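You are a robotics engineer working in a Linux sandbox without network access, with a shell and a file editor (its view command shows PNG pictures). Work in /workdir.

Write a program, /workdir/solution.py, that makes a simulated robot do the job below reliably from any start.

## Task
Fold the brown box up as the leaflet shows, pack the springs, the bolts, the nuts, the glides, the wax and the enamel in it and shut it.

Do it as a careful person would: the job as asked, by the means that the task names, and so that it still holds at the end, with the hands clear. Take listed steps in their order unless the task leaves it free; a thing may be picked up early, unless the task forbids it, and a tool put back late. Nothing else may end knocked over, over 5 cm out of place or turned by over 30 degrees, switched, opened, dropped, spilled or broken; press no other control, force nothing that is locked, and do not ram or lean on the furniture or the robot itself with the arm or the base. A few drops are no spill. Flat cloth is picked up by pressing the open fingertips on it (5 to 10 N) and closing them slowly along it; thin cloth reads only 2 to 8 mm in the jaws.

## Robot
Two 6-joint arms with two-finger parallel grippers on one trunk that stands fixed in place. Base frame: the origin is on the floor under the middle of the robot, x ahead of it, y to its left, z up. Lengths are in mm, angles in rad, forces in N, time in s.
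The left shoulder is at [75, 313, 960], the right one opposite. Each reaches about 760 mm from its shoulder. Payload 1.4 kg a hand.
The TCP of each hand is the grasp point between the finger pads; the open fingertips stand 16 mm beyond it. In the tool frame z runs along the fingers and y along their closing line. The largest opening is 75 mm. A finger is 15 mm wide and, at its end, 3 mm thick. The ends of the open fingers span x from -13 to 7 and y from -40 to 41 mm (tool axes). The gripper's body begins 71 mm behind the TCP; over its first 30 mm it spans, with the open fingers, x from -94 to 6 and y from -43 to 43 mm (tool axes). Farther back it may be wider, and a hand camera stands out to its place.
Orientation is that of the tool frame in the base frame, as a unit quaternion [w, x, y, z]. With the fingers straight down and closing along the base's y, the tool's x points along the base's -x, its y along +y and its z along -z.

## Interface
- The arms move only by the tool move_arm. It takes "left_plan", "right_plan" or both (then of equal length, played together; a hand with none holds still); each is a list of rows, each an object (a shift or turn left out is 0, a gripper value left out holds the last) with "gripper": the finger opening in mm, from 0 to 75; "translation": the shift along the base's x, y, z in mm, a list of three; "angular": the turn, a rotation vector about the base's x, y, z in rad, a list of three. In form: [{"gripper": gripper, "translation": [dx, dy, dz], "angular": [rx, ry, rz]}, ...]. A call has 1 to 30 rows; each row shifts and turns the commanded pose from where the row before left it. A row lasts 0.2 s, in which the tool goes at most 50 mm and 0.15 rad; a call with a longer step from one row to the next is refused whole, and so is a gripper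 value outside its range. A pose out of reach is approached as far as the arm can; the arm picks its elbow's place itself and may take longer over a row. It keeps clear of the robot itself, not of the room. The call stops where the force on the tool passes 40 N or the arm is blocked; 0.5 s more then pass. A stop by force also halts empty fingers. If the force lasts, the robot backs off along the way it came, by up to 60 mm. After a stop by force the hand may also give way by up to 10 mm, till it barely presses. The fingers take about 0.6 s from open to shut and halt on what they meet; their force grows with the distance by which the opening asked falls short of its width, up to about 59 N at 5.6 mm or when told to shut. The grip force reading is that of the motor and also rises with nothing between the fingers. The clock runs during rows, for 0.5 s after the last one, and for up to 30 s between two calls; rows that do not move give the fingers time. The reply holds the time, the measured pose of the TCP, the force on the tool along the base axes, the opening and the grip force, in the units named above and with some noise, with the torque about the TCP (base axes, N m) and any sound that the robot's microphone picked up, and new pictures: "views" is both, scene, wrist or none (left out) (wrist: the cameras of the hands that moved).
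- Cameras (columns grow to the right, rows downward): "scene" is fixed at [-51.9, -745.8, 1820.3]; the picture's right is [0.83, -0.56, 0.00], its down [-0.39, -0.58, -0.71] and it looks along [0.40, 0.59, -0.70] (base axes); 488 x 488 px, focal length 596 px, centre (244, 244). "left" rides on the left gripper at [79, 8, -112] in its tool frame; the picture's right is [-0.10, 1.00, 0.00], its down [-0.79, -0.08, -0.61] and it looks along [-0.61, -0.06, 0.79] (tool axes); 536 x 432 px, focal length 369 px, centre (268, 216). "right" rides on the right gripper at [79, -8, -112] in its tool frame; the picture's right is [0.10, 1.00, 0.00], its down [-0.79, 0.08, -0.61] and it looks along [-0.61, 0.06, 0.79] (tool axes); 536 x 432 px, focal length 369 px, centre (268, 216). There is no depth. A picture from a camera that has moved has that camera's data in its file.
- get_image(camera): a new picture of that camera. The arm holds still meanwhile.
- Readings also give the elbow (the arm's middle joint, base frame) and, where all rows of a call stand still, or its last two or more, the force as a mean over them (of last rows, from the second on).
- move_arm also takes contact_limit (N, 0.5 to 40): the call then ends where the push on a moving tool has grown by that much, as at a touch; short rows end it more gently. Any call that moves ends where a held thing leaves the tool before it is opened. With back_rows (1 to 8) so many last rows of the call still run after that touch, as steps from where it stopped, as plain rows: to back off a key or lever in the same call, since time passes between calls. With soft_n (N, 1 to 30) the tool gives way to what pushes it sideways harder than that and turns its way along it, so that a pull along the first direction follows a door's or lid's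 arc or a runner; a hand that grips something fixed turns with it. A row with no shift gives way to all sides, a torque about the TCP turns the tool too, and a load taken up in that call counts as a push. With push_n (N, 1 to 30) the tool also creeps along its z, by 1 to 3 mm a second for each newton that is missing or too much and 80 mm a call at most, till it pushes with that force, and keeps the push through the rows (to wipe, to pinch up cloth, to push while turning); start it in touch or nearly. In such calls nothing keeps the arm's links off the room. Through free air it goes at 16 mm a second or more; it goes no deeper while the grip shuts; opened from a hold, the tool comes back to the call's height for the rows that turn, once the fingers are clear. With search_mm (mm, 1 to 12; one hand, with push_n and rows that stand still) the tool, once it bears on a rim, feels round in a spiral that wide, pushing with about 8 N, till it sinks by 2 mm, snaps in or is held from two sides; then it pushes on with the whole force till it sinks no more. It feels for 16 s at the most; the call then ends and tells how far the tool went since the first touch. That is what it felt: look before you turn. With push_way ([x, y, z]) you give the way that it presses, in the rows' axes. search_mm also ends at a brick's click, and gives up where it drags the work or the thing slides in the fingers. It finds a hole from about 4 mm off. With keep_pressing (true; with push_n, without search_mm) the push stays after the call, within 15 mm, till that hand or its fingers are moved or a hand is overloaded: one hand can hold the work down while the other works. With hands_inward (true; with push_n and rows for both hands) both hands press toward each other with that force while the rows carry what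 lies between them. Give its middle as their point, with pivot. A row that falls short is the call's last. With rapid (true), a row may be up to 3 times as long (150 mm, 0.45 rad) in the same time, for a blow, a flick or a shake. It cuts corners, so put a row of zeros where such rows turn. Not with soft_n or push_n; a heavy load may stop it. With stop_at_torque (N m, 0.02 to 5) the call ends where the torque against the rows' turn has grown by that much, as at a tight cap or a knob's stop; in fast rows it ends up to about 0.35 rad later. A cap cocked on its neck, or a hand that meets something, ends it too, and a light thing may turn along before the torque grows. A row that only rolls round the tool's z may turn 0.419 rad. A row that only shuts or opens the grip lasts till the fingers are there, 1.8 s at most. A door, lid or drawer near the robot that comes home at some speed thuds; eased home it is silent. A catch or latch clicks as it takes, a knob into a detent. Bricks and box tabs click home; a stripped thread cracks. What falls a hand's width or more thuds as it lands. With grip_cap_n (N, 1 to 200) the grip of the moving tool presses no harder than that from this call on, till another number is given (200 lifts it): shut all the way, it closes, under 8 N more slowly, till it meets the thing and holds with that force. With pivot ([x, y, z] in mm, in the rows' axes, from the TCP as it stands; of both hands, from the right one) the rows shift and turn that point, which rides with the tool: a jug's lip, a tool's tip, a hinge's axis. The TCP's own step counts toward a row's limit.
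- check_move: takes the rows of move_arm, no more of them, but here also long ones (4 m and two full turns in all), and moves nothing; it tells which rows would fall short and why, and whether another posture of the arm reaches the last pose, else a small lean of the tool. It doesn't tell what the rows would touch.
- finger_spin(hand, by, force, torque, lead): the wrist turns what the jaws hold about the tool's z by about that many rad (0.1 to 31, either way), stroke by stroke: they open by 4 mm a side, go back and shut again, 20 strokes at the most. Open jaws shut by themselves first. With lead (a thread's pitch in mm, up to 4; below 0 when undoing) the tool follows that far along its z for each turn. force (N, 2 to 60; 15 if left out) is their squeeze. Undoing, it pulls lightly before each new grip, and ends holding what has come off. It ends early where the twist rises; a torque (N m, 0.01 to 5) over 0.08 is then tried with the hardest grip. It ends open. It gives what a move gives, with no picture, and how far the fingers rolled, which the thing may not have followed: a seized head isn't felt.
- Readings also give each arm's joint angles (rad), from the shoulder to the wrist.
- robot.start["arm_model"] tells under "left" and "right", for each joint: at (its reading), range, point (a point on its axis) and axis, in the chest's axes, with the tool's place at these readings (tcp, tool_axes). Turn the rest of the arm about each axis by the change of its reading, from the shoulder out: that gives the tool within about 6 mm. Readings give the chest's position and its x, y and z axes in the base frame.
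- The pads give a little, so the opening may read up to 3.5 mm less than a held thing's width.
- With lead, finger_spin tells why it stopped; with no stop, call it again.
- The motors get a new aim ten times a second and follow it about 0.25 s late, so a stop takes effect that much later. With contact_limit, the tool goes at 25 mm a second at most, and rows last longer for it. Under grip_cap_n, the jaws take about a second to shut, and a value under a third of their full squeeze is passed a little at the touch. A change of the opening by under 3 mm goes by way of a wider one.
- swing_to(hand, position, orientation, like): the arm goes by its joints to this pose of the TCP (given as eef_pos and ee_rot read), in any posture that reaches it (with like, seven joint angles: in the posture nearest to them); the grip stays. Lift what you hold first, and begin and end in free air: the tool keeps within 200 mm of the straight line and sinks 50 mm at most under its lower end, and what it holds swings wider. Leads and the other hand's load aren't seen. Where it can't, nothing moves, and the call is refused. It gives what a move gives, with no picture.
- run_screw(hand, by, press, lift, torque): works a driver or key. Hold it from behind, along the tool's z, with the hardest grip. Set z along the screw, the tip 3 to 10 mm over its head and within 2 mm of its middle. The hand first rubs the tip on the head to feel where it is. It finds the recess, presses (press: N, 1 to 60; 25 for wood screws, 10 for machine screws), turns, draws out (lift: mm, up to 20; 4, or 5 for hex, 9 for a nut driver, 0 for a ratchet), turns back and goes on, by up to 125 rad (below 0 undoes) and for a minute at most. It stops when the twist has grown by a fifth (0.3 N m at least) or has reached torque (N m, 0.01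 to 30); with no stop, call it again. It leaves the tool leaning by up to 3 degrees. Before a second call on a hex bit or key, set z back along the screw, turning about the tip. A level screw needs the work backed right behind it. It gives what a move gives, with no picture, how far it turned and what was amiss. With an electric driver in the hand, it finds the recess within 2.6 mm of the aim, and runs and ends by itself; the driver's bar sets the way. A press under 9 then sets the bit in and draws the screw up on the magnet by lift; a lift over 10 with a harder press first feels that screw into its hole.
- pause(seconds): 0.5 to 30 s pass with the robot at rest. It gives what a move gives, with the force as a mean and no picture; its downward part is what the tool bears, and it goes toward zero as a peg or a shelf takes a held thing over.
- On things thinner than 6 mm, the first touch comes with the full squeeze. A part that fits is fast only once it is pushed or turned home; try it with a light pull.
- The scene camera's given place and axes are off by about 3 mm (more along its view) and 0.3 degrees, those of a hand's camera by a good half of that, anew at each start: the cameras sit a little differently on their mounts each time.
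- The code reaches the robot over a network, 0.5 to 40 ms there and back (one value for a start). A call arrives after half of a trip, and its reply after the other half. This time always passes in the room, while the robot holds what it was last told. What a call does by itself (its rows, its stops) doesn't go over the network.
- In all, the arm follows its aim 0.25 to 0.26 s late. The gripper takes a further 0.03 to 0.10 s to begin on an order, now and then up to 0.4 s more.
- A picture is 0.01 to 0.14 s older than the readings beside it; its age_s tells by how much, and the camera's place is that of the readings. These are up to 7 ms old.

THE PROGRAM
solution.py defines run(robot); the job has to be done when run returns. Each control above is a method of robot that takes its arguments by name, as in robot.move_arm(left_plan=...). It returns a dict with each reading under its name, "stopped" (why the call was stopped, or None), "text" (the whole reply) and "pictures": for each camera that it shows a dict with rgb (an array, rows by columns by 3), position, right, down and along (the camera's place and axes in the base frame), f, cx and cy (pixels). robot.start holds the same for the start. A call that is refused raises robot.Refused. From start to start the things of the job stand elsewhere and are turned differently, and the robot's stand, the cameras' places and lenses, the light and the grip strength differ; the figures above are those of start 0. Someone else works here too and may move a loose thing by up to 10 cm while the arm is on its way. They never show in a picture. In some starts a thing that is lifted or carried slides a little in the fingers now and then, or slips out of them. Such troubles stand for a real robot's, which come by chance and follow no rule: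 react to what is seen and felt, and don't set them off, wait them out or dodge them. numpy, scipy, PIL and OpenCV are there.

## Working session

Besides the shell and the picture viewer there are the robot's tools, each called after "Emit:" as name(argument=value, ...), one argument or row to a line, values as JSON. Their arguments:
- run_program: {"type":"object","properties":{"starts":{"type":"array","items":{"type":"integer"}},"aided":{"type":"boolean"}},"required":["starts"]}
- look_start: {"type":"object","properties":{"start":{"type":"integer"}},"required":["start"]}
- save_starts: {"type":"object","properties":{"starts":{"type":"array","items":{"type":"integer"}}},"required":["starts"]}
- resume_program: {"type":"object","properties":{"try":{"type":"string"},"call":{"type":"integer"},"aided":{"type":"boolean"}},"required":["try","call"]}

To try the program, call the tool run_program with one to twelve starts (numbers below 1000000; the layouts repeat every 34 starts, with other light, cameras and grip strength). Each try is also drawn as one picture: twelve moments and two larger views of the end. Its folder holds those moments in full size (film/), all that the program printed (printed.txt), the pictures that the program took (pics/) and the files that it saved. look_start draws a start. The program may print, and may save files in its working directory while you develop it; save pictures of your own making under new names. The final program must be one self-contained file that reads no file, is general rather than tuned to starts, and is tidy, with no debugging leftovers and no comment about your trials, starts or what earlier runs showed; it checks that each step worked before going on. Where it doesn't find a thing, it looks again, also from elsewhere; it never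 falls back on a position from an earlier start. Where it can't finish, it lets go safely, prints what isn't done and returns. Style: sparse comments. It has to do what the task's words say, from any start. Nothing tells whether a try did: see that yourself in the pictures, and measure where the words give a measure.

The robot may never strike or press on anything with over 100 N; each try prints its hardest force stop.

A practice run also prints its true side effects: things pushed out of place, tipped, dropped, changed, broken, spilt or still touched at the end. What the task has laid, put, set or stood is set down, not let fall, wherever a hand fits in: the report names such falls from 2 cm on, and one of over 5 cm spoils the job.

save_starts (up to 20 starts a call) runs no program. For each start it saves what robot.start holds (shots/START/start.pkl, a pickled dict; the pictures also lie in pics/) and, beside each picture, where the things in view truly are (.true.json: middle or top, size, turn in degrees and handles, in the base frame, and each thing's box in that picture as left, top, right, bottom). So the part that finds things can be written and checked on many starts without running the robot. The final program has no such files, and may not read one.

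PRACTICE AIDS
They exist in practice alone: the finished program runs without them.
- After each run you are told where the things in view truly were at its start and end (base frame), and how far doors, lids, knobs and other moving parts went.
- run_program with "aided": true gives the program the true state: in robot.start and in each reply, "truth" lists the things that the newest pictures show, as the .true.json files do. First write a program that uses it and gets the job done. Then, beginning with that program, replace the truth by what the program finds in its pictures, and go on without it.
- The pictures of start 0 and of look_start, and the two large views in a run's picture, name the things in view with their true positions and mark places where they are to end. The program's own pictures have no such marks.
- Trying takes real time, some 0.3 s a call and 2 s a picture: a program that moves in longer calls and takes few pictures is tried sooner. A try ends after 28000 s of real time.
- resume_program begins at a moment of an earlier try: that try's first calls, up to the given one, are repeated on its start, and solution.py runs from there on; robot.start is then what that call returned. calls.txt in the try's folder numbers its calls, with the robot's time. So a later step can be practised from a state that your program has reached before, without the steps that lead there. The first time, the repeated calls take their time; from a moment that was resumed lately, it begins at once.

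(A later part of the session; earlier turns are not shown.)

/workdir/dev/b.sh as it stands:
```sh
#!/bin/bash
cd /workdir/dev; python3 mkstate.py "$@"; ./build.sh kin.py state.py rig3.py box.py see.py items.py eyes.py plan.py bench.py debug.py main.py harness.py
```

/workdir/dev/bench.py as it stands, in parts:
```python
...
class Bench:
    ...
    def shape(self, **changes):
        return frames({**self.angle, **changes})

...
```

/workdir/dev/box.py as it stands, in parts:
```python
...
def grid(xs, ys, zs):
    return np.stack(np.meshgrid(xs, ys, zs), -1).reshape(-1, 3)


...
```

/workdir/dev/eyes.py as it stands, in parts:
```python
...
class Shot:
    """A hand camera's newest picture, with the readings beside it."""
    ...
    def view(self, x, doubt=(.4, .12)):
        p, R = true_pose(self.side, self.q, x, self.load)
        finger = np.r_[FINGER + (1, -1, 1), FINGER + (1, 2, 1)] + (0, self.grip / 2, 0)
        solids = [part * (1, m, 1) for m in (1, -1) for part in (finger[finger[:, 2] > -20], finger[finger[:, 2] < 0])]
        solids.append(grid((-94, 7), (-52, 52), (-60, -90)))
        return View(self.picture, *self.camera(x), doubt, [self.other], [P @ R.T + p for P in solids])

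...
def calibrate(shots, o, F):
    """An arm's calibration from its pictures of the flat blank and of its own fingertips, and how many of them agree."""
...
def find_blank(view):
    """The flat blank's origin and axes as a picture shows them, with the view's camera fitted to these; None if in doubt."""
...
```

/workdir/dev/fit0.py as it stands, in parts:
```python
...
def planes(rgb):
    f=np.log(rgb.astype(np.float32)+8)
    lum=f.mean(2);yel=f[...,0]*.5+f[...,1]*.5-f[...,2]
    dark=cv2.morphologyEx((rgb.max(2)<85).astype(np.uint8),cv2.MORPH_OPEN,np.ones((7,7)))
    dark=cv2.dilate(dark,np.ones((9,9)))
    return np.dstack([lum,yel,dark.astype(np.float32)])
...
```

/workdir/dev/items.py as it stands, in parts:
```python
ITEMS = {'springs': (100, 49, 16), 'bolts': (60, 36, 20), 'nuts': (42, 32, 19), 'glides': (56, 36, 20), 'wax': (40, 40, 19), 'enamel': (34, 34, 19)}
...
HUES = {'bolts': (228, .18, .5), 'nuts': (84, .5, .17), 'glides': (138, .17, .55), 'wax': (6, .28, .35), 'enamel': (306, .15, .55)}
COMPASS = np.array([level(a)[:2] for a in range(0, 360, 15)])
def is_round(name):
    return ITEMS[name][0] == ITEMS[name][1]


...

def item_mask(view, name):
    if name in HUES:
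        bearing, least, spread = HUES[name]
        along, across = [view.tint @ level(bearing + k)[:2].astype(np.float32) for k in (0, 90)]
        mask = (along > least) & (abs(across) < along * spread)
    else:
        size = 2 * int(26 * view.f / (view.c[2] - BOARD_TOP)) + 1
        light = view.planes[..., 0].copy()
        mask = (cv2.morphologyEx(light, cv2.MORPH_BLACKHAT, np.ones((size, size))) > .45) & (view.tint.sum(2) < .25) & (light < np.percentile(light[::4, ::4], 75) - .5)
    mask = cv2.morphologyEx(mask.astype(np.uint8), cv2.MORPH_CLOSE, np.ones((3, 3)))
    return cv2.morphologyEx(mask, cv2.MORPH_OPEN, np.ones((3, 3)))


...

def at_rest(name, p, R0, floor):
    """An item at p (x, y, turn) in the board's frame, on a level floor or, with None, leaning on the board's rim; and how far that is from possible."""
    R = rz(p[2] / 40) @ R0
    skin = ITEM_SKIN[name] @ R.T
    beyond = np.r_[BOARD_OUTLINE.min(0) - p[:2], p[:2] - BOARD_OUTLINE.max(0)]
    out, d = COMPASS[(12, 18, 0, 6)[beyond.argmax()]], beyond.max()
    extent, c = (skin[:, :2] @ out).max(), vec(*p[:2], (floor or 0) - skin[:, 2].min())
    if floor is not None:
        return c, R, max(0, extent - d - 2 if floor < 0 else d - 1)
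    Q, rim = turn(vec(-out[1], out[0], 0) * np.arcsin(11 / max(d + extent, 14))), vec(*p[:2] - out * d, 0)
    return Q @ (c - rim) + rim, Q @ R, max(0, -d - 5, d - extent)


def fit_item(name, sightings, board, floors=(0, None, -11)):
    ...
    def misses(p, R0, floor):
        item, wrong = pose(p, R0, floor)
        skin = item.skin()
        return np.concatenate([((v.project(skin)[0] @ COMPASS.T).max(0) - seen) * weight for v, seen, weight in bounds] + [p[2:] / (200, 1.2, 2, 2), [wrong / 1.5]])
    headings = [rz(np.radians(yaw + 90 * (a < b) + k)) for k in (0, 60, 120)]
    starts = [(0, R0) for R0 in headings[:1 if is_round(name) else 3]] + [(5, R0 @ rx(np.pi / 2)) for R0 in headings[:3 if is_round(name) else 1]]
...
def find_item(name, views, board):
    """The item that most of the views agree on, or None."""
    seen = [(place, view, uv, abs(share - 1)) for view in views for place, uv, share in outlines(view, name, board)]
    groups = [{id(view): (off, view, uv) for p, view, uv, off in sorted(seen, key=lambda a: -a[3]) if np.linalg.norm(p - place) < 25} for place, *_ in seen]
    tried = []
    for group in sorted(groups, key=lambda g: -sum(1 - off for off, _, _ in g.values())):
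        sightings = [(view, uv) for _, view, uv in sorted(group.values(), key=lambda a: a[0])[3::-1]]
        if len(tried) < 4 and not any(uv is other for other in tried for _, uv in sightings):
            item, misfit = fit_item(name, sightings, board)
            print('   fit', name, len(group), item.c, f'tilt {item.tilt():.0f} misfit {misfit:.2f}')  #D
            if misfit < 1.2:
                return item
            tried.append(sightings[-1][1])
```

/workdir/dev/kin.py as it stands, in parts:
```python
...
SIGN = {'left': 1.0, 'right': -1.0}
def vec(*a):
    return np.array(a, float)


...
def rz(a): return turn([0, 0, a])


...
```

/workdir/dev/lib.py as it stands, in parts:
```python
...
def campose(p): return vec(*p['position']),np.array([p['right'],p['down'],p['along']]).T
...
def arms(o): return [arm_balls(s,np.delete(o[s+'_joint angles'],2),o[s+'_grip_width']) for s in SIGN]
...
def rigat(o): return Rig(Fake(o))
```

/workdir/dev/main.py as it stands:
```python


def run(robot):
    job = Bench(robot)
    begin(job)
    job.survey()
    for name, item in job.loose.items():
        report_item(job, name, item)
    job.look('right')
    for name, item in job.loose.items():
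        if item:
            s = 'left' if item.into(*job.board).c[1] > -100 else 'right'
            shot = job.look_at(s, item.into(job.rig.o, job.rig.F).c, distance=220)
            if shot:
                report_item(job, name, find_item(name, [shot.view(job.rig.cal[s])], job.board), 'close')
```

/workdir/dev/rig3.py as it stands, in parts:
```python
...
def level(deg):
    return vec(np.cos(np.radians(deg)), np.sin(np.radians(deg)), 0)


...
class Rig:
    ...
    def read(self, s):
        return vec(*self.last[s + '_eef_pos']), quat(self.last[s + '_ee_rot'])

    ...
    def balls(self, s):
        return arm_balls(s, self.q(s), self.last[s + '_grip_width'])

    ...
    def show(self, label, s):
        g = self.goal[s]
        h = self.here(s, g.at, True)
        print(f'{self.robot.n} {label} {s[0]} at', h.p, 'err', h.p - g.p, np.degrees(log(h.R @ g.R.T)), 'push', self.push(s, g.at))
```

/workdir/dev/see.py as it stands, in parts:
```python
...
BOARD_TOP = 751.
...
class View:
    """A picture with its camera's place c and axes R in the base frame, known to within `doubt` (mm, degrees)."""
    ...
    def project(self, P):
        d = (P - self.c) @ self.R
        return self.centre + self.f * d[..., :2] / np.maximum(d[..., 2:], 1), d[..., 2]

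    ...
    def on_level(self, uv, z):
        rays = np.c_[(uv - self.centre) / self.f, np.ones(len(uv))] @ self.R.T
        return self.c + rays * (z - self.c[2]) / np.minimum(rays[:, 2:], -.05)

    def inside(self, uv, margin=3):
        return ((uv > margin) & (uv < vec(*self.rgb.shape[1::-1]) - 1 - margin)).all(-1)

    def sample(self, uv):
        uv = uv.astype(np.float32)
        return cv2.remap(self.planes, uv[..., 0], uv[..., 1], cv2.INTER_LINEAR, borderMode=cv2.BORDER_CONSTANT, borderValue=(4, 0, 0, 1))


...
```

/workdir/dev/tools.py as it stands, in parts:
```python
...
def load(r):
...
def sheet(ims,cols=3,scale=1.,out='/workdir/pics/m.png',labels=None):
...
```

```bash
cd /workdir/dev; cat steps.py | tail -n +251; cat old/main.py
```

```text
        out = -shape_at(start)[name][0][:, 2]
        self.travel(s, way(start).by(out * 9), grip_cap_n=10)
        self.look(s)
        rig.reach(s, way(start).by(out * 9), step=20, tol=2); rig.show('pre', s)
        self.lean_on(s, [way(deg) for deg in np.linspace(start, final, 13)[1:]], held, rest=2); rig.show('over', s)
        rig.wait(12)
        self.look(s)
        self.lean_on(s, [way(deg, max(0, deg - 90) / 60) for deg in np.linspace(final - 10, 70, 8)] + [way(70, 0).by(UP * 50)], held, step=10)
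        self.look(s)
        self.unhold(OTHER[s], held)

    def roll_front(self):
        """Pushes the raised inner wall up and over the ears; the outer finger takes the front wall along, and the jaws shut on both."""
        rig = self.rig
        Y = vec(0, 1, 0)
        front, bend = self.angle['front'], self.angle['top'] + self.angle['inner']
        Q, t = self.shape()['inner']
        depth = min(16, (Q @ (0, 206.3, 0) + t)[2] - 4)
        # front wall, both top creases, tilt, opening, push along y and z
        marks = np.array([(front, bend, 10, 0, -2, 0), (front + 12, bend + 12, 18, 0, -3, 0), (55, 16, 28, 0, -2, 1), (90, 14, 30, 0, -2, 0), (91, 30, 30, 32, -3, -1), (91, 50, 32, 60, -3, -2),
                          (91, 72, 32, 56, -2, -3), (90, 92, 28, 48, -2, -4), (90, 114, 12, 44, -1, -4), (90, 134, 0, 36, -1, -3), (90, 148, -11, 32, -1, -1)], float)
        marks[:, :2] = np.maximum(marks[:, :2], marks[0, :2])

        def shape_at(k):
            a, b = [np.interp(k, range(len(marks)), marks[:, i]) for i in (0, 1)]
            top = min(max(b / 2, b - 12), 90)
            return self.shape(front=a, top=top, inner=b - top)

        def make(place, R0):
            face = -np.sign(R0[1, 1])

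            def way(k):
                _, _, tilt, grip, fy, fz = [np.interp(k, range(len(marks)), c) for c in marks.T]
                R, (Q, t) = rx(-np.radians(tilt)) @ R0, shape_at(k)['inner']
                grip = 4 * round(grip / 4)
                if np.degrees(np.arctan2(Q[2, 1], Q[1, 1])) % 360 < 102 - tilt:
                    return Way(Q @ (place, 206.3, 0) + t, R, grip, (0, fy, fz), (lowest_corner(R0), face * (grip / 2 + 3 + .21 * depth), 16 - depth))
                return Way(Q @ (place, 206.3 - depth, -1.5) + t, R, grip, (0, fy, fz), (lowest_corner(R0), face * (grip / 2 + 1.5), 14.5))
            return way
        half = self.shape(front=90, top=90)

        def options():
            for s in SIGN:
                for place in (0, -25, 25):
                    for facing in (1, -1):
                        for lean in (0, -12, 12, -24, 24):
                            way = make(place, swivel(Y, lean) @ aim(-UP, (facing, 0, 0)))
                            yield abs(lean) / 6 + abs(place) / 10, s, [(way(k), shape_at(k)) for k in (0, 3, 6, 10)], way
        spots = [(0, (x, y, 3)) for x in (0, -30, 30) for y in (-45, -20)]
        room, s, way, held = self.planner.pair(options(), lambda _: spots, [half], 20, skip=['inner', 'top', 'front'])
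        print('front', s, f'room {room:.1f} z', way(0).R[:, 2] * 57, 'x', way(0).R[:, 0], way(0).p, 'hold', held.p, held.R[:, 2] * 57, held.R[:, 0])
        self.hold(OTHER[s], held)
        self.travel(s, way(0).by(Y * 9), grip_cap_n=30)
        self.look(s)
        rig.reach(s, way(0).slack().by(Y * 9), step=20, tol=1.5); rig.show('pre', s)
        end = self.trace(s, way, np.r_[0:6:.5, 6:10.1:.25], held)
        upright = rx(np.radians(-11)) @ end.R

        def astride(lean, grip):
            return Way((end.p[0], 97.8, 55), rx(np.radians(lean)) @ upright, 0, at=(0, np.sign(upright[1, 1]) * grip / 2, -16))
        rig.sounds.clear()
        for _ in range(3):
            self.lean_on(s, [astride(13, 28).but(grip=30)], held, rest=2)
            self.lean_on(s, [astride(13, 24)], held, rest=6, grip_cap_n=25); rig.show('shut', s); self.look(s)
            self.lean_on(s, [astride(1 + 12 * k, 9 + 15 * k) for k in np.linspace(1, 0, 9)[1:]], held, rest=2); rig.show(f'rolled {rig.last[s + "_grip_width"]}', s); self.look(s)
            self.lean_on(s, [astride(1, 9)], held, rest=8, grip_cap_n=4); self.look(s)
            self.lean_on(s, [astride(1, 9).by(-UP * 8)], held, step=2, rest=2); rig.show('down', s); self.look(s)
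            if rig.sounds.count('click') >= 2:
                break
        free = astride(0, 9).but(grip=30)
        self.lean_on(s, [free], held, rest=3)
        self.lean_on(s, [free.by(UP * 45)], held, step=15)
        top = Way((end.p[0], 92.9, 56.5), upright, 0)
        rig.reach(s, top.by(UP * 6))
        self.lean_on(s, [top, top.but(force=(0, 0, -15))], held, step=2, rest=5); rig.show('press', s); self.look(s)
        self.lean_on(s, [top, top.by(UP * 20)], held)
        self.look(s)
        self.unhold(OTHER[s], held)

    def seat_side(self, side):
        """Presses on the top edge of an ear till it stands on the floor, which brings its side wall upright."""
        rig, m = self.rig, np.sign(PARTS[side][1][0])
        now, upright = self.shape(), self.shape(**{side: 91})

        def options():
            for s in SIGN:
                for end, n in (('front', 1), ('back', -1)):
                    name = f'{side} {end} ear'
                    for facing in (1, -1):
                        for tilt in (0, -15, 15):
                            R = ry(np.radians(tilt)) @ aim(-UP, (0, facing, 0))
                            ways = [Way(Q @ (m * 152.8, n * 122, 1.5) + t, R, 0) for Q, t in (now[name], upright[name])]
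                            yield abs(tilt) / 5 + abs(self.angle[name] - 90) / 3, s, [(ways[1], upright)], ways
        _, room, _, s, _, (above, down) = self.planner.best(options())[0]
        print('seat', side, s, room, above.p, down.p)
        self.park(OTHER[s])
        self.travel(s, above, grip_cap_n=10)
        rig.reach(s, above.by(UP * 6), tol=1.5, step=20)
        rig.go({s: [above, down.but(force=(0, 0, -5))]}, step=3, rest=6); rig.show('seated', s)
        self.look(s)
        rig.go({s: [down, down.by(UP * 25)]}, step=5)
        self.look(s)

    def on_front_wall(self):
        """The left hand's press on the top of the front wall, leaning out of the lid's way."""
        def options():
            for place in (0, -35, 35):
                for facing in (1, -1):
                    for lean in (0, -12, 12, -24, 24):
                        R0 = ry(np.radians(lean)) @ aim(-UP, (facing, 0, 0))
                        w = Way((place, 92.5, 56.6), rx(np.radians(-25)) @ R0, 0, (0, -4, -20), (lowest_corner(R0), np.sign(R0[1, 1]) * 3, 16))
                        tuck = Way((place, 80, 62), rx(np.radians(-10)) @ R0, 0)
                        yield abs(lean) / 6 + abs(place) / 20, 'left', [(w, {}), (tuck, {})], (w, R0)
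        _, room, _, _, cloud, (w, R0) = self.planner.best(options())[0]
        print('front hold', room, w.p, w.R[:, 2] * 57, w.R[:, 0])
        return w, R0, cloud

    def best_beside(self, options, cloud, **kw):
        rated = [(min(room, (ball_gap(cloud, points) - 12) / 1.5) - cost, payload) for _, room, cost, _, points, payload in self.planner.best(options, **kw)]
        print('beside', max(r[0] for r in rated))
        return max(rated, key=lambda r: r[0])[1]

    def lift_lid(self, top=60):
        """Lifts the lid by a wing, far enough for it to stay off the board."""
        rig, s = self.rig, 'right'
        held, _, cloud = self.on_front_wall()

        def options():
            for facing in (1, -1):
                for lean in (0, -8, 8):
                    for tilt in (0, 10, 20):
                        def way(deg, grip=0, R0=ry(np.radians(lean + self.angle['near wing'] - 90)) @ aim(-UP, (0, facing, 0)), tilt=tilt):
                            Q, t = self.shape(back=deg, lid=0)['near wing']
                            return Way(Q @ (-128, -262, 1.5) + t, rx(-np.radians(tilt * deg / top)) @ R0, grip, at=(0, 0, 8))
                        yield abs(lean) / 3, s, [(way(deg), self.shape(back=deg, lid=0)) for deg in (0, top / 2, top)], way
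        way = self.best_beside(options(), cloud, skip=['near wing'], clear_of_tip=20)
        start = self.angle['back']
        self.hold('left', held)
        self.travel(s, way(start, 30), grip_cap_n=8)
        self.look(s)
        w = way(start, 30)
        rig.reach(s, w.by(-w.R[:, 2] * 35), step=20, tol=2)
        rig.reach(s, w, step=10, tol=2); rig.show('pre', s)
        rig.go({s: way(start)}, rest=7); print('grip', rig.last[s + '_grip_width'])
        for a in (0, 1):
            rig.go({s: [way(deg) for deg in np.linspace(top / 2 * a, top / 2 * (a + 1), 7)[1:]]}, step=12, rot=.06, rest=2); rig.show('lift', s)
            self.look(s)
        rig.wait(8)
        rig.go({s: [way(deg) for deg in np.linspace(top, top * .55, 5)[1:]]}, step=15, rot=.08, rest=1)
        w = way(top * .55, 40)
        rig.go({s: w}, rest=3)
        rig.go({s: w.by(UP * 100)}, step=20)
        self.look(s)

    def shut_lid(self):
        """Pushes the lid up and over with one finger, the other backing the box, while the left hand tucks the flap in."""
        rig, s = self.rig, 'right'
        held, R0, cloud = self.on_front_wall()
        start = 8

        def shape_at(deg):
            return self.shape(back=min(deg, 90), lid=max(deg - 90, 0))

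        def options():
            for place in (0, -20, 20):
                for facing in (1, -1):
                    for lean in (0, -12, 12, -24, 24):
                        def way(deg, f=1, x=held.p[0] + place, R0=ry(np.radians(lean)) @ aim(-UP, (facing, 0, 0))):
                            reach = np.interp(deg, (45, 110), (165, 60))
                            R = rx(np.radians(np.interp(deg, (15, 50, 158, 180), (48, 37, 37, 22)))) @ R0
                            grip = 8 * round(np.interp(deg, (50, 110), (0, 9)))
                            return touching(shape_at(deg), 'lid', (x, -149.7 - reach), R, f * 200 / (reach + 53 * (deg < 90)), grip=grip)
                        yield abs(lean) / 6 + abs(place) / 10, s, [(way(deg), {}) for deg in (start, 60, 90, 120, 160, 180)], way
        way = self.best_beside(options(), cloud)
        if np.linalg.norm(rig.here('left', held.at).p - held.p) > 8:
            self.hold('left', held)
        first = way(start, 0)
        self.park(s)
        self.travel(s, first.by((0, -70, 0)), height=80, grip_cap_n=60)
        rig.go({s: [first.by((0, -70, 0)), first]}, step=20, rest=2); rig.show('pre', s)
        for a, b in ((start, 50), (50, 110), (110, 140), (140, 156)):
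            rig.go({s: [way(deg) for deg in np.linspace(a, b, 10)[1:]]}, step=15, rest=2); rig.show(f'{b}', s)
            self.look(s)
        self.lid_way, self.lid_hold = way, (held, R0)

    def tuck(self):
        rig, s = self.rig, 'right'
        way, (held, R0) = self.lid_way, self.lid_hold

        def finger(deg, f, out=0):
            hinge = crease({**self.angle, 'back': 90, 'lid': deg - 90}, 'flap')[0]
            return Way((held.p[0], hinge[1] + 1.5 + out, hinge[2] - 26), rx(np.radians(-10)) @ R0, 0, (0, -f, 0), (lowest_corner(R0), -np.sign(R0[1, 1]) * 3, 16))

        def both(deg, f, out=0):
            w = way(deg)
            return {'left': finger(deg, f, out), s: w.but(force=w.force + (0, f, 0))}
        rig.go({'left': [held.slack(), held.slack().by((0, 25, 8)), finger(161, 0, 38)]}, step=8, rest=1)
        rig.go(both(161, 0, 38), step=3, rest=3); rig.show('161', s); self.look('left')
        rig.go(both(161, 1, 18), step=5, rest=1)
        rig.go(both(161, 7), step=4, rest=4); rig.show('in', s); rig.show('in', 'left'); self.look('left')
        for deg in (165, 168.5):
            rig.go(both(deg, 7), step=2, rest=3); rig.show('in', s); rig.show('in', 'left'); self.look('left')
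        rig.go(both(169, 0, 25), step=6, rest=2); self.look('left')
        w = way(180, 2.5)
        rig.go({s: [way(175, 2), w]}, step=2, rest=3); rig.show('shut', s); self.look('left')
        press = Way((held.p[0], 70, 56.1), R0, 0, (0, 0, -3))
        rig.go({'left': [finger(169, 0, 25).by(UP * 25), press.slack().by(UP * 25), press]}, step=5, rest=3); rig.show('press', 'left'); self.look('left')
        rig.wait(20)
        rig.go({s: [w.slack(), w.slack().by((0, -15, 15)), w.slack().by((0, -60, 80))]}, step=8); self.look('left')
        rig.go({'left': [press.slack().by(UP * 20), press.slack().by(UP * 150)]}, step=8); self.look('left')
        rig.wait(10); self.look('left')


def redo(job):
    for s in SIGN: job.rig.pin(s, job.rig.read(s))
    job.park('right'); job.park('left'); job.look('right')
    if job.angle['near wing'] < 5:
        job.raise_edge('near wing', (100, 80))
        job.fold_over('near wing', (125, 100), 156)


def run(robot):
    job = dev_job(robot)
    across = (150, 125, 100)
    play(job, dict(
        far_up=lambda: job.raise_edge('far', across),
        near_up=lambda: job.raise_edge('near', across),
        far_over=lambda: job.fold_over('far', across),
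        near_over=lambda: job.fold_over('near', across),
        ear1=lambda: job.fold_ear('far front ear'),
        ear2=lambda: job.fold_ear('near back ear'),
        ear3=lambda: job.fold_ear('near front ear'),
        ear4=lambda: job.fold_ear('far back ear'),
        seat1=lambda: job.seat_side('far'),
        seat2=lambda: job.seat_side('near'),
        inner_up=lambda: job.raise_edge('front', (140, 115), top=36, force=6, enough=7),
        front=job.roll_front,
        wing1_up=lambda: job.raise_edge('far wing', (125, 100)),
        wing2_up=lambda: job.raise_edge('near wing', (100, 80)),
        flap_up=lambda: job.raise_edge('flap', (100, 125)),
        wing1_over=lambda: job.fold_over('far wing', (125, 100), 156),
        wing2_over=lambda: job.fold_over('near wing', (125, 100), 156),
        flap_over=lambda: job.fold_over('flap', (125, 100), 130),
        redo=lambda: redo(job),
        lift=job.lift_lid,
        shut=lambda: (job.shut_lid(), job.tuck(), job.__dict__.pop('lid_way'), job.__dict__.pop('lid_hold')),
    ))
```

```bash
cd /workdir/dev; cat > cache52.py <<'EOF'
from lib import *
import io,contextlib
C={}
for k in (0,2,3,5,7,9,12,13,14,16,17,18):
    L=load(f'052_start{k}')
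    P=[(n,o) for n,name,kw,o in L if o.get('pictures')]
    T={}
    for n,o in P:
        for t in o.get('truth',[]): T[t['name']]=t
    with contextlib.redirect_stdout(io.StringIO()):
        n,o=P[1];rig=rigat(o);p=o['pictures']['scene']
        sv=View(p,*campose(p),(1,.05),[rig.balls(s) for s in SIGN]);board=find_blank(sv)
        cal={};sur={}
        for s in SIGN:
            sh=[Shot(rigat(o),s) for n,o in P[2:] if n<=23 and s in o['pictures']]
            cal[s]=calibrate(sh,*board)[0];sur[s]=sh
    close=[(n,Shot(rigat(o),s)) for n,o in P if n>24 for s in SIGN if s in o['pictures'] and 'scene' not in o['pictures']]
    print(k,[len(v) for v in sur.values()],[(n,sh.side) for n,sh in close])
    C[k]=dict(T=T,board=board,cal=cal,sur={s:[sh.__dict__ for sh in v] for s,v in sur.items()},close=[(n,sh.__dict__) for n,sh in close],scene=(p,sv.c,sv.R,[rig.balls(s) for s in SIGN]))
pickle.dump(C,open('c52.pkl','wb'))
print(C[0]['T']['springs'],C[0]['T']['brown box'])
EOF
time python3 cache52.py
```

```text
0 [9, 9] [(25, 'left'), (26, 'left'), (27, 'left'), (29, 'right'), (30, 'right'), (31, 'right')]
2 [9, 9] [(25, 'left'), (27, 'right'), (28, 'right'), (29, 'right')]
3 [9, 9] [(25, 'left'), (26, 'left'), (27, 'left'), (29, 'right'), (30, 'right'), (31, 'right')]
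5 [9, 9] [(25, 'left'), (26, 'left'), (27, 'left'), (29, 'right'), (30, 'right'), (31, 'right')]
7 [9, 9] [(25, 'left'), (26, 'left'), (27, 'left'), (29, 'right'), (30, 'right'), (31, 'right')]
9 [9, 9] [(25, 'left'), (26, 'left'), (27, 'left'), (29, 'right'), (30, 'right'), (31, 'right')]
12 [9, 9] [(25, 'left'), (26, 'left'), (27, 'left'), (29, 'right'), (30, 'right'), (31, 'right')]
13 [9, 9] [(25, 'left'), (26, 'left'), (28, 'right'), (29, 'right'), (30, 'right')]
14 [9, 9] [(25, 'left'), (26, 'left'), (27, 'left'), (29, 'right'), (30, 'right'), (31, 'right')]
16 [9, 9] [(25, 'left'), (26, 'left'), (27, 'left'), (29, 'right'), (30, 'right'), (31, 'right')]
17 [9, 9] [(25, 'left'), (26, 'left'), (27, 'left'), (29, 'right'), (30, 'right'), (31, 'right')]
18 [9, 9] [(25, 'left'), (26, 'left'), (28, 'right'), (29, 'right'), (30, 'right')]
{'name': 'springs', 'centre': [640.0, 504.0, 757.0], 'size': [100.0, 49.0, 16.0], 'yaw': -135.0, 'tilt': 10, 'foot_top_z': [740.0, 775.0]} {'name': 'brown box', 'centre': [489.0, 143.0, 752.0], 'size': [203.0, 193.0, 3.0], 'yaw': -180.0, 'tilt': 0, 'foot_top_z': [751.0, 754.0]}
real	5m20.240s
user	7m15.775s
sys	0m19.783s
```

```bash
cd /workdir/dev; cat > c52.py <<'EOF'
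from lib import *
C=pickle.load(open('/workdir/dev/c52.pkl','rb'))
def mk(d):
    s=Shot.__new__(Shot);s.__dict__.update(d);return s
def truth(k,name):
    c=C[k];T=c['T'];b=T['brown box'];o,F=c['board']
    t=T[name]
    return vec(*t['centre'])+(o-vec(*b['centre'][:2],751)),t
def allviews(k):
    c=C[k]
    p,cc,R,balls=c['scene']
    V=[View(p,cc,R,(1,.05),balls)]
    for s in SIGN: V+=[mk(d).view(c['cal'][s]) for d in c['sur'][s][-4:]]
    return V,[mk(d).view(c['cal'][d['side']]) for n,d in c['close']]
def crop(im,uv,h=90):
    u,v=np.rint(uv).astype(int)
    im=cv2.copyMakeBorder(im,h,h,h,h,cv2.BORDER_CONSTANT)
    return im[v:v+2*h,u:u+2*h]
def nearest(views,c):
    return min(views,key=lambda v:np.linalg.norm(v.project(c)[0]-v.centre)+1e3*(v.project(c)[1]<50))
EOF
cat > t21.py <<'EOF'
from c52 import *
name=sys.argv[1];ims=[];lab=[]
for k in C:
    V,W=allviews(k);c,t=truth(k,name)
    v=nearest(V[1:]+W,c);uv=v.project(c)[0]
    w=nearest(W,c)
    if np.linalg.norm(w.project(c)[0]-w.centre)<80: v=w;uv=v.project(c)[0]
    im=v.rgb.copy();m=item_mask(v,name)
    h=110 if name=='springs' else 70
    a=crop(im,uv,h)
    cv2.drawContours(im,cv2.findContours(m,cv2.RETR_LIST,cv2.CHAIN_APPROX_NONE)[0],-1,(0,255,0),1)
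    ims+=[a,crop(im,uv,h)];lab+=[k,t['tilt']]
sheet(ims,6,1.1 if name=='springs' else 1.7,labels=lab)
EOF
python3 t21.py springs
```

```text
(no output)
```

View /workdir/pics/m.png

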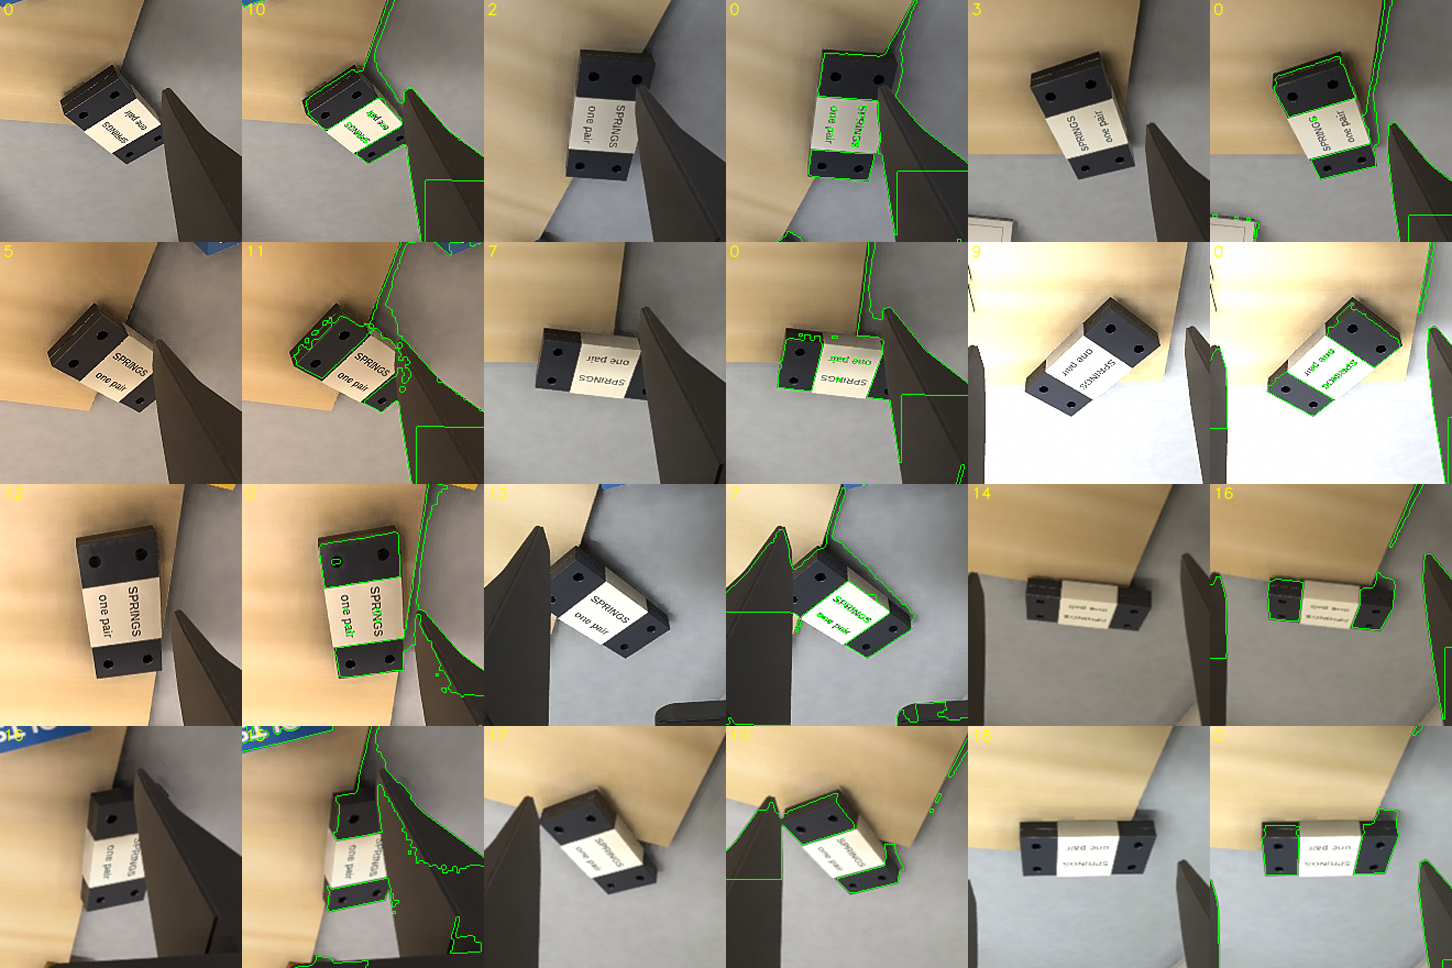

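```bash
cd /workdir/dev; cat > t21.py <<'EOF'
from c52 import *
ims=[];lab=[]
VV={k:allviews(k) for k in C}
for name in sys.argv[1:]:
  for k in C:
    V,W=VV[k];c,t=truth(k,name)
    v=nearest(V[1:]+W,c);uv=v.project(c)[0]
    w=nearest(W,c)
    if np.linalg.norm(w.project(c)[0]-w.centre)<80: v=w;uv=v.project(c)[0]
    im=v.rgb.copy();m=item_mask(v,name)
    h=62
    cv2.drawContours(im,cv2.findContours(m,cv2.RETR_LIST,cv2.CHAIN_APPROX_NONE)[0],-1,(0,255,0) if name!='glides' else (255,0,0),1)
    ims+=[crop(im,uv,h)];lab+=[f"{k} t{t['tilt']}"]
sheet(ims,12,1.1,labels=lab)
EOF
python3 t21.py bolts nuts glides wax enamel
```

```text
(no output)
```

View /workdir/pics/m.png

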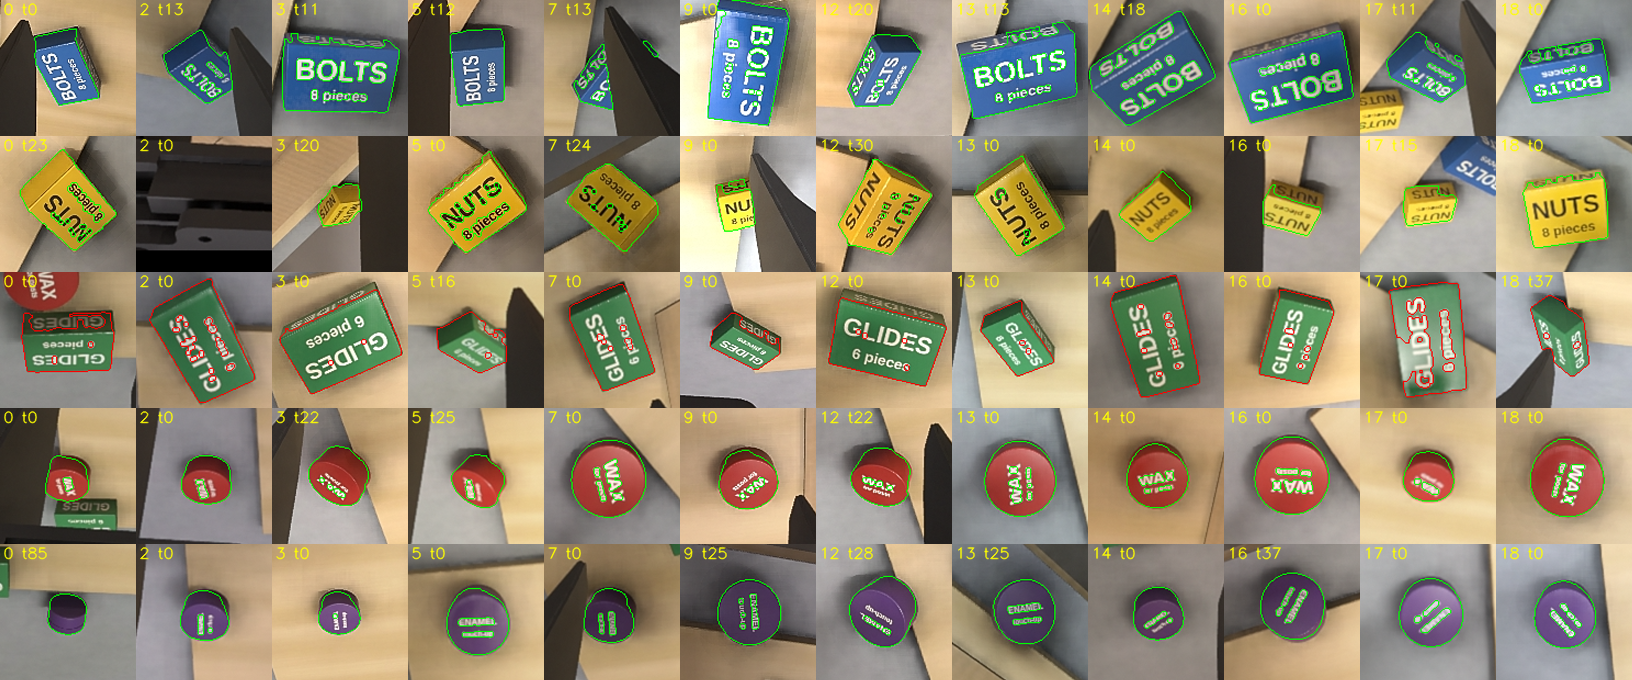

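```bash
cd /workdir/dev; cat > t22.py <<'EOF'
from c52 import *
def mask(view,w=.42):
    size = 2 * int(26 * view.f / (view.c[2] - BOARD_TOP)) + 1
    light = cv2.blur(view.planes[..., 0],(2,2))
    light = view.planes[..., 0].copy()
    free=light.copy();free[view.arms>0]=np.median(light)
    around=cv2.morphologyEx(free, cv2.MORPH_CLOSE, np.ones((size, size)))
    k=size//4|1
    core=cv2.erode(cv2.morphologyEx(free, cv2.MORPH_CLOSE, np.ones((k, k))),np.ones((size//2|1,)*2))
    m=(around-core>.55)&(free<core+w*(around-core))&(np.linalg.norm(view.tint,axis=2)<.45)
    return cv2.morphologyEx(m.astype(np.uint8), cv2.MORPH_OPEN, np.ones((3, 3)))
ims=[];lab=[]
for k in C:
    V,W=allviews(k);c,t=truth(k,'springs')
    for v in [V[0],V[3],V[4]]+W[:1]:
        uv,z=v.project(c)
        if not v.inside(uv,10) or z<50: 
            ims.append(np.zeros((10,10,3),np.uint8));lab.append('');continue
        im=v.rgb.copy();m=mask(v)
        h=int(75*v.f/z)
        s=170/(2*h)
        im=cv2.resize(crop(im,uv,h),(170,170));m=cv2.resize(crop(m*255,uv,h),(170,170))>127
        cv2.drawContours(im,cv2.findContours(m.astype(np.uint8),cv2.RETR_LIST,cv2.CHAIN_APPROX_NONE)[0],-1,(0,255,0),1)
        ims.append(im);lab.append(k)
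sheet(ims,8,1,labels=lab)
EOF
python3 t22.py
```

```text
(no output)
```

View /workdir/pics/m.png

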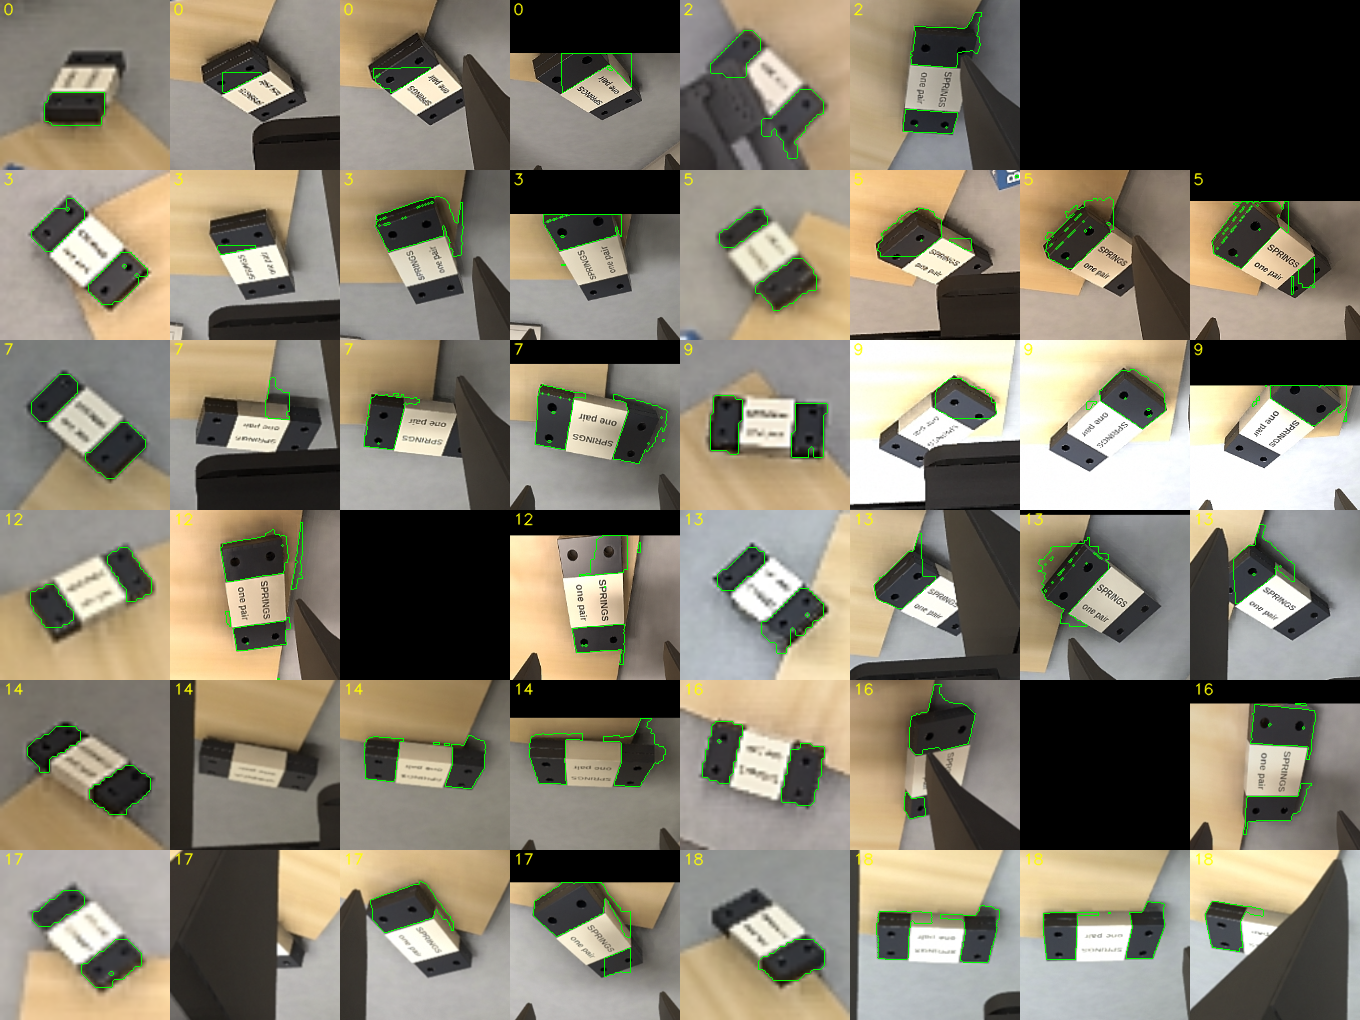

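```bash
cd /workdir/dev; cp items.py old/items1.py; python3 - <<'EOF'
s=open('items.py').read()
a=s.index('def item_mask'); b=s.index('def at_rest')
s=s[:a]+'''def coloured_blobs(view, name):
    """Picture outlines of the item's colour; those that may belong together are joined."""
    bearing, least, spread = HUES[name]
    along, across = [view.tint @ level(bearing + k)[:2].astype(np.float32) for k in (0, 90)]
    mask = cv2.morphologyEx(((along > least) & (abs(across) < along * spread)).astype(np.uint8), cv2.MORPH_CLOSE, np.ones((3, 3)))
    contours = cv2.findContours(cv2.morphologyEx(mask, cv2.MORPH_OPEN, np.ones((3, 3))), cv2.RETR_EXTERNAL, cv2.CHAIN_APPROX_NONE)[0]
    blobs = [(view.on_level(c[:, 0], BOARD_TOP + 8), c[:, 0]) for c in contours]
    blobs = [(P.mean(0), uv) for P, uv in blobs if 10 < np.ptp(P, axis=0).max() < ITEMS[name][0] * 1.5 + 25]
    return [np.concatenate([uv for p, uv in blobs if np.linalg.norm(p - place) < ITEMS[name][0] * .7]) for place, _ in blobs]


def banded_blobs(view):
    """Picture outlines of two dark ends with a light label between them, as the springs show."""
    P = grid(np.arange(-800, 800, 3.), np.arange(60, 900, 3.), (BOARD_TOP + 10,))[:, [1, 0, 2]].reshape(280, -1, 3)
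    uv = view.project(P)[0]
    light, _, yellow, _ = cv2.blur(view.sample(uv), (3, 3)).transpose(2, 0, 1)
    uv = uv.astype(np.float32)
    unseen = cv2.remap(view.arms, uv[..., 0], uv[..., 1], cv2.INTER_NEAREST, borderValue=1).astype(np.float32)
    lit, dark = np.pad(light - 9 * unseen - np.maximum(yellow - .3, 0), 24), np.pad(light + 9 * unseen, 24, constant_values=9)
    scores = []
    for yaw in range(0, 180, 10):
        def at(plane, xs, ys):
            return [plane[24 + i:, 24 + j:][:len(P), :P.shape[1]] for i, j, _ in np.rint(grid(xs, ys, (0,)) @ rz(np.radians(yaw)).T / 3).astype(int)]
        ends = np.max(at(dark, (-38, 38), (-13, 13)), 0)
        around = np.mean(np.minimum(at(dark, (-38, 38), (-40, 40)) + at(dark, (-64, 64), (0,)), ends + .6), 0)
        scores.append(np.minimum(np.min(at(lit, (-15, 15), (-13, 13)), 0) - ends, (around - ends) * 2) + np.mean(at(lit, (-19, 19), (-17, 17)), 0) / 9 - np.mean(at(dark, (-31, 31, -44, 44), (-18, 18)), 0).clip(0, 6) / 9)
    k, i, j = np.unravel_index(np.argmax(scores), np.shape(scores))
    if scores[k][i, j] < .5:
        return []
    R, mask = rz(np.radians(10 * k)), np.zeros_like(view.arms)
    for end in (-1, 1):
        core, room = [view.project(grid(vec(*xs) * end, ys, zs) @ R.T + P[i, j])[0] for xs, ys, zs in (((34, 38, 42), (-12, -4, 4, 12), (0,)), ((24, 58), (-32, 32), (-14, 2)))]
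        shade = np.median(view.sample(core[None])[0, :, 0])
        mask |= cv2.fillConvexPoly(np.zeros_like(mask), cv2.convexHull(room.astype(np.int32)), 1) & (view.planes[..., 0] < shade + .25)
    uv = cv2.findNonZero(cv2.morphologyEx(mask & ~view.arms, cv2.MORPH_OPEN, np.ones((3, 3))))
    return [] if uv is None else [cv2.convexHull(uv)[:, 0]]


def outlines(view, name, board):
    """Where a picture shows something like the item: (place, picture outline, how far its area is off)."""
    length, width, height = ITEMS[name]
    found = []
    for uv in coloured_blobs(view, name) if name in HUES else banded_blobs(view):
        moments = cv2.moments(cv2.convexHull(view.on_level(uv, BOARD_TOP + 8)[:, :2].astype(np.float32)))
        place = vec(moments['m10'], moments['m01'], (BOARD_TOP + 8) * moments['m00']) / max(moments['m00'], 1)
        slant = np.linalg.norm((view.c - place)[:2]) / (view.c - place)[2]
        share = moments['m00'] / (length * width * (.79 if is_round(name) else 1) + slant * height * (length + width) / 2)
        x, y, _ = (place - board[0]) @ board[1]
        if .5 < share < 1.5 and -340 < x < 340 and -760 < y < 560 and view.arms[uv[:, 1], uv[:, 0]].mean() < .4:
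            found.append((place, uv, abs(share - 1)))
    return found


'''+s[b:]
s=s.replace('''        return np.concatenate([((v.project(skin)[0] @ COMPASS.T).max(0) - seen) * weight for v, seen, weight in bounds] + [p[2:] / (200, 1.2, 2, 2), [wrong / 1.5]])
''','''        upper = (skin - item.c) @ item.R[:, abs(item.R[2]).argmax()] * item.R[2, abs(item.R[2]).argmax()] > -1
        out = [p[2:] / (200, 1, 1.5, 1.5), [wrong / 1.5]]
        for v, seen, weight in bounds:
            reach = v.project(skin)[0] @ COMPASS.T - seen
            whole, top = reach.max(0), reach[upper].max(0)
            # a shaded flank may be missing from the outline
            out.append((np.clip(0, top, whole) + np.tanh((whole - np.clip(0, top, whole)) / 3)) * weight)
        return np.concatenate(out)
''')
s=s.replace("seen = [(place, view, uv, abs(share - 1)) for view in views for place, uv, share in outlines(view, name, board)]","seen = [(place, view, uv, off) for view in views for place, uv, off in outlines(view, name, board)]")
open('items.py','w').write(s)
EOF
cat > t22.py <<'EOF'
from c52 import *
ims=[];lab=[]
for k in C:
    V,W=allviews(k);c,t=truth(k,'springs')
    t0=time.time();O=[outlines(v,'springs',C[k]['board']) for v in V+W]
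    print(k,[[int(np.linalg.norm(p-c)) for p,_,_ in o] for o in O],(time.time()-t0)/len(O))
    for i in (0,3,4,9):
        v=(V+W)[i]
        uv,z=v.project(c)
        if not v.inside(uv,10) or z<50: 
            ims.append(np.zeros((10,10,3),np.uint8));lab.append('');continue
        im=v.rgb.copy()
        h=int(75*v.f/z)
        s=170/(2*h)
        im=cv2.resize(crop(im,uv,h),(170,170))
        for p,u,off in O[i]: cv2.polylines(im,[np.rint((u-np.rint(uv)+h+.5)*s-.5).astype(np.int32)],True,(0,255,0),1)
        ims.append(im);lab.append(k)
sheet(ims,8,1,labels=lab)
EOF
python3 t22.py
```

```text
0 [[4], [], [404], [], [6], [], [], [], [], [2], [], [], [], [], []] 0.18623771667480468
2 [[], [], [], [1], [], [], [], [], [], [], [], [], []] 0.17891949873704177
3 [[1], [], [], [], [2], [], [], [], [], [8], [], [], [], [], []] 0.17638675371805826
5 [[2], [], [], [], [], [], [], [], [], [1], [], [], [658], [], []] 0.17479181289672852
7 [[1], [], [], [], [], [], [], [], [], [2], [], [], [], [], []] 0.18165472348531086
9 [[1], [], [], [], [1], [], [], [], [], [4], [], [], [], [], []] 0.1753135363260905
12 [[5], [], [], [3], [], [], [515], [], [], [5], [], [83], [], [], []] 0.16797501246134441
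13 [[4], [], [], [], [5], [], [], [], [], [7], [], [], [], []] 0.18293828623635427
14 [[5], [], [], [], [7], [], [], [], [], [7], [], [14], [], [], []] 0.1902174472808838
16 [[4], [], [], [], [], [], [], [], [], [6], [11], [], [], [], []] 0.19041218757629394
17 [[3], [], [], [], [3], [], [], [], [], [2], [], [], [], [], []] 0.19129354159037273
18 [[2], [], [], [2], [0], [], [], [], [], [], [], [], [], []] 0.1933384793145316
```

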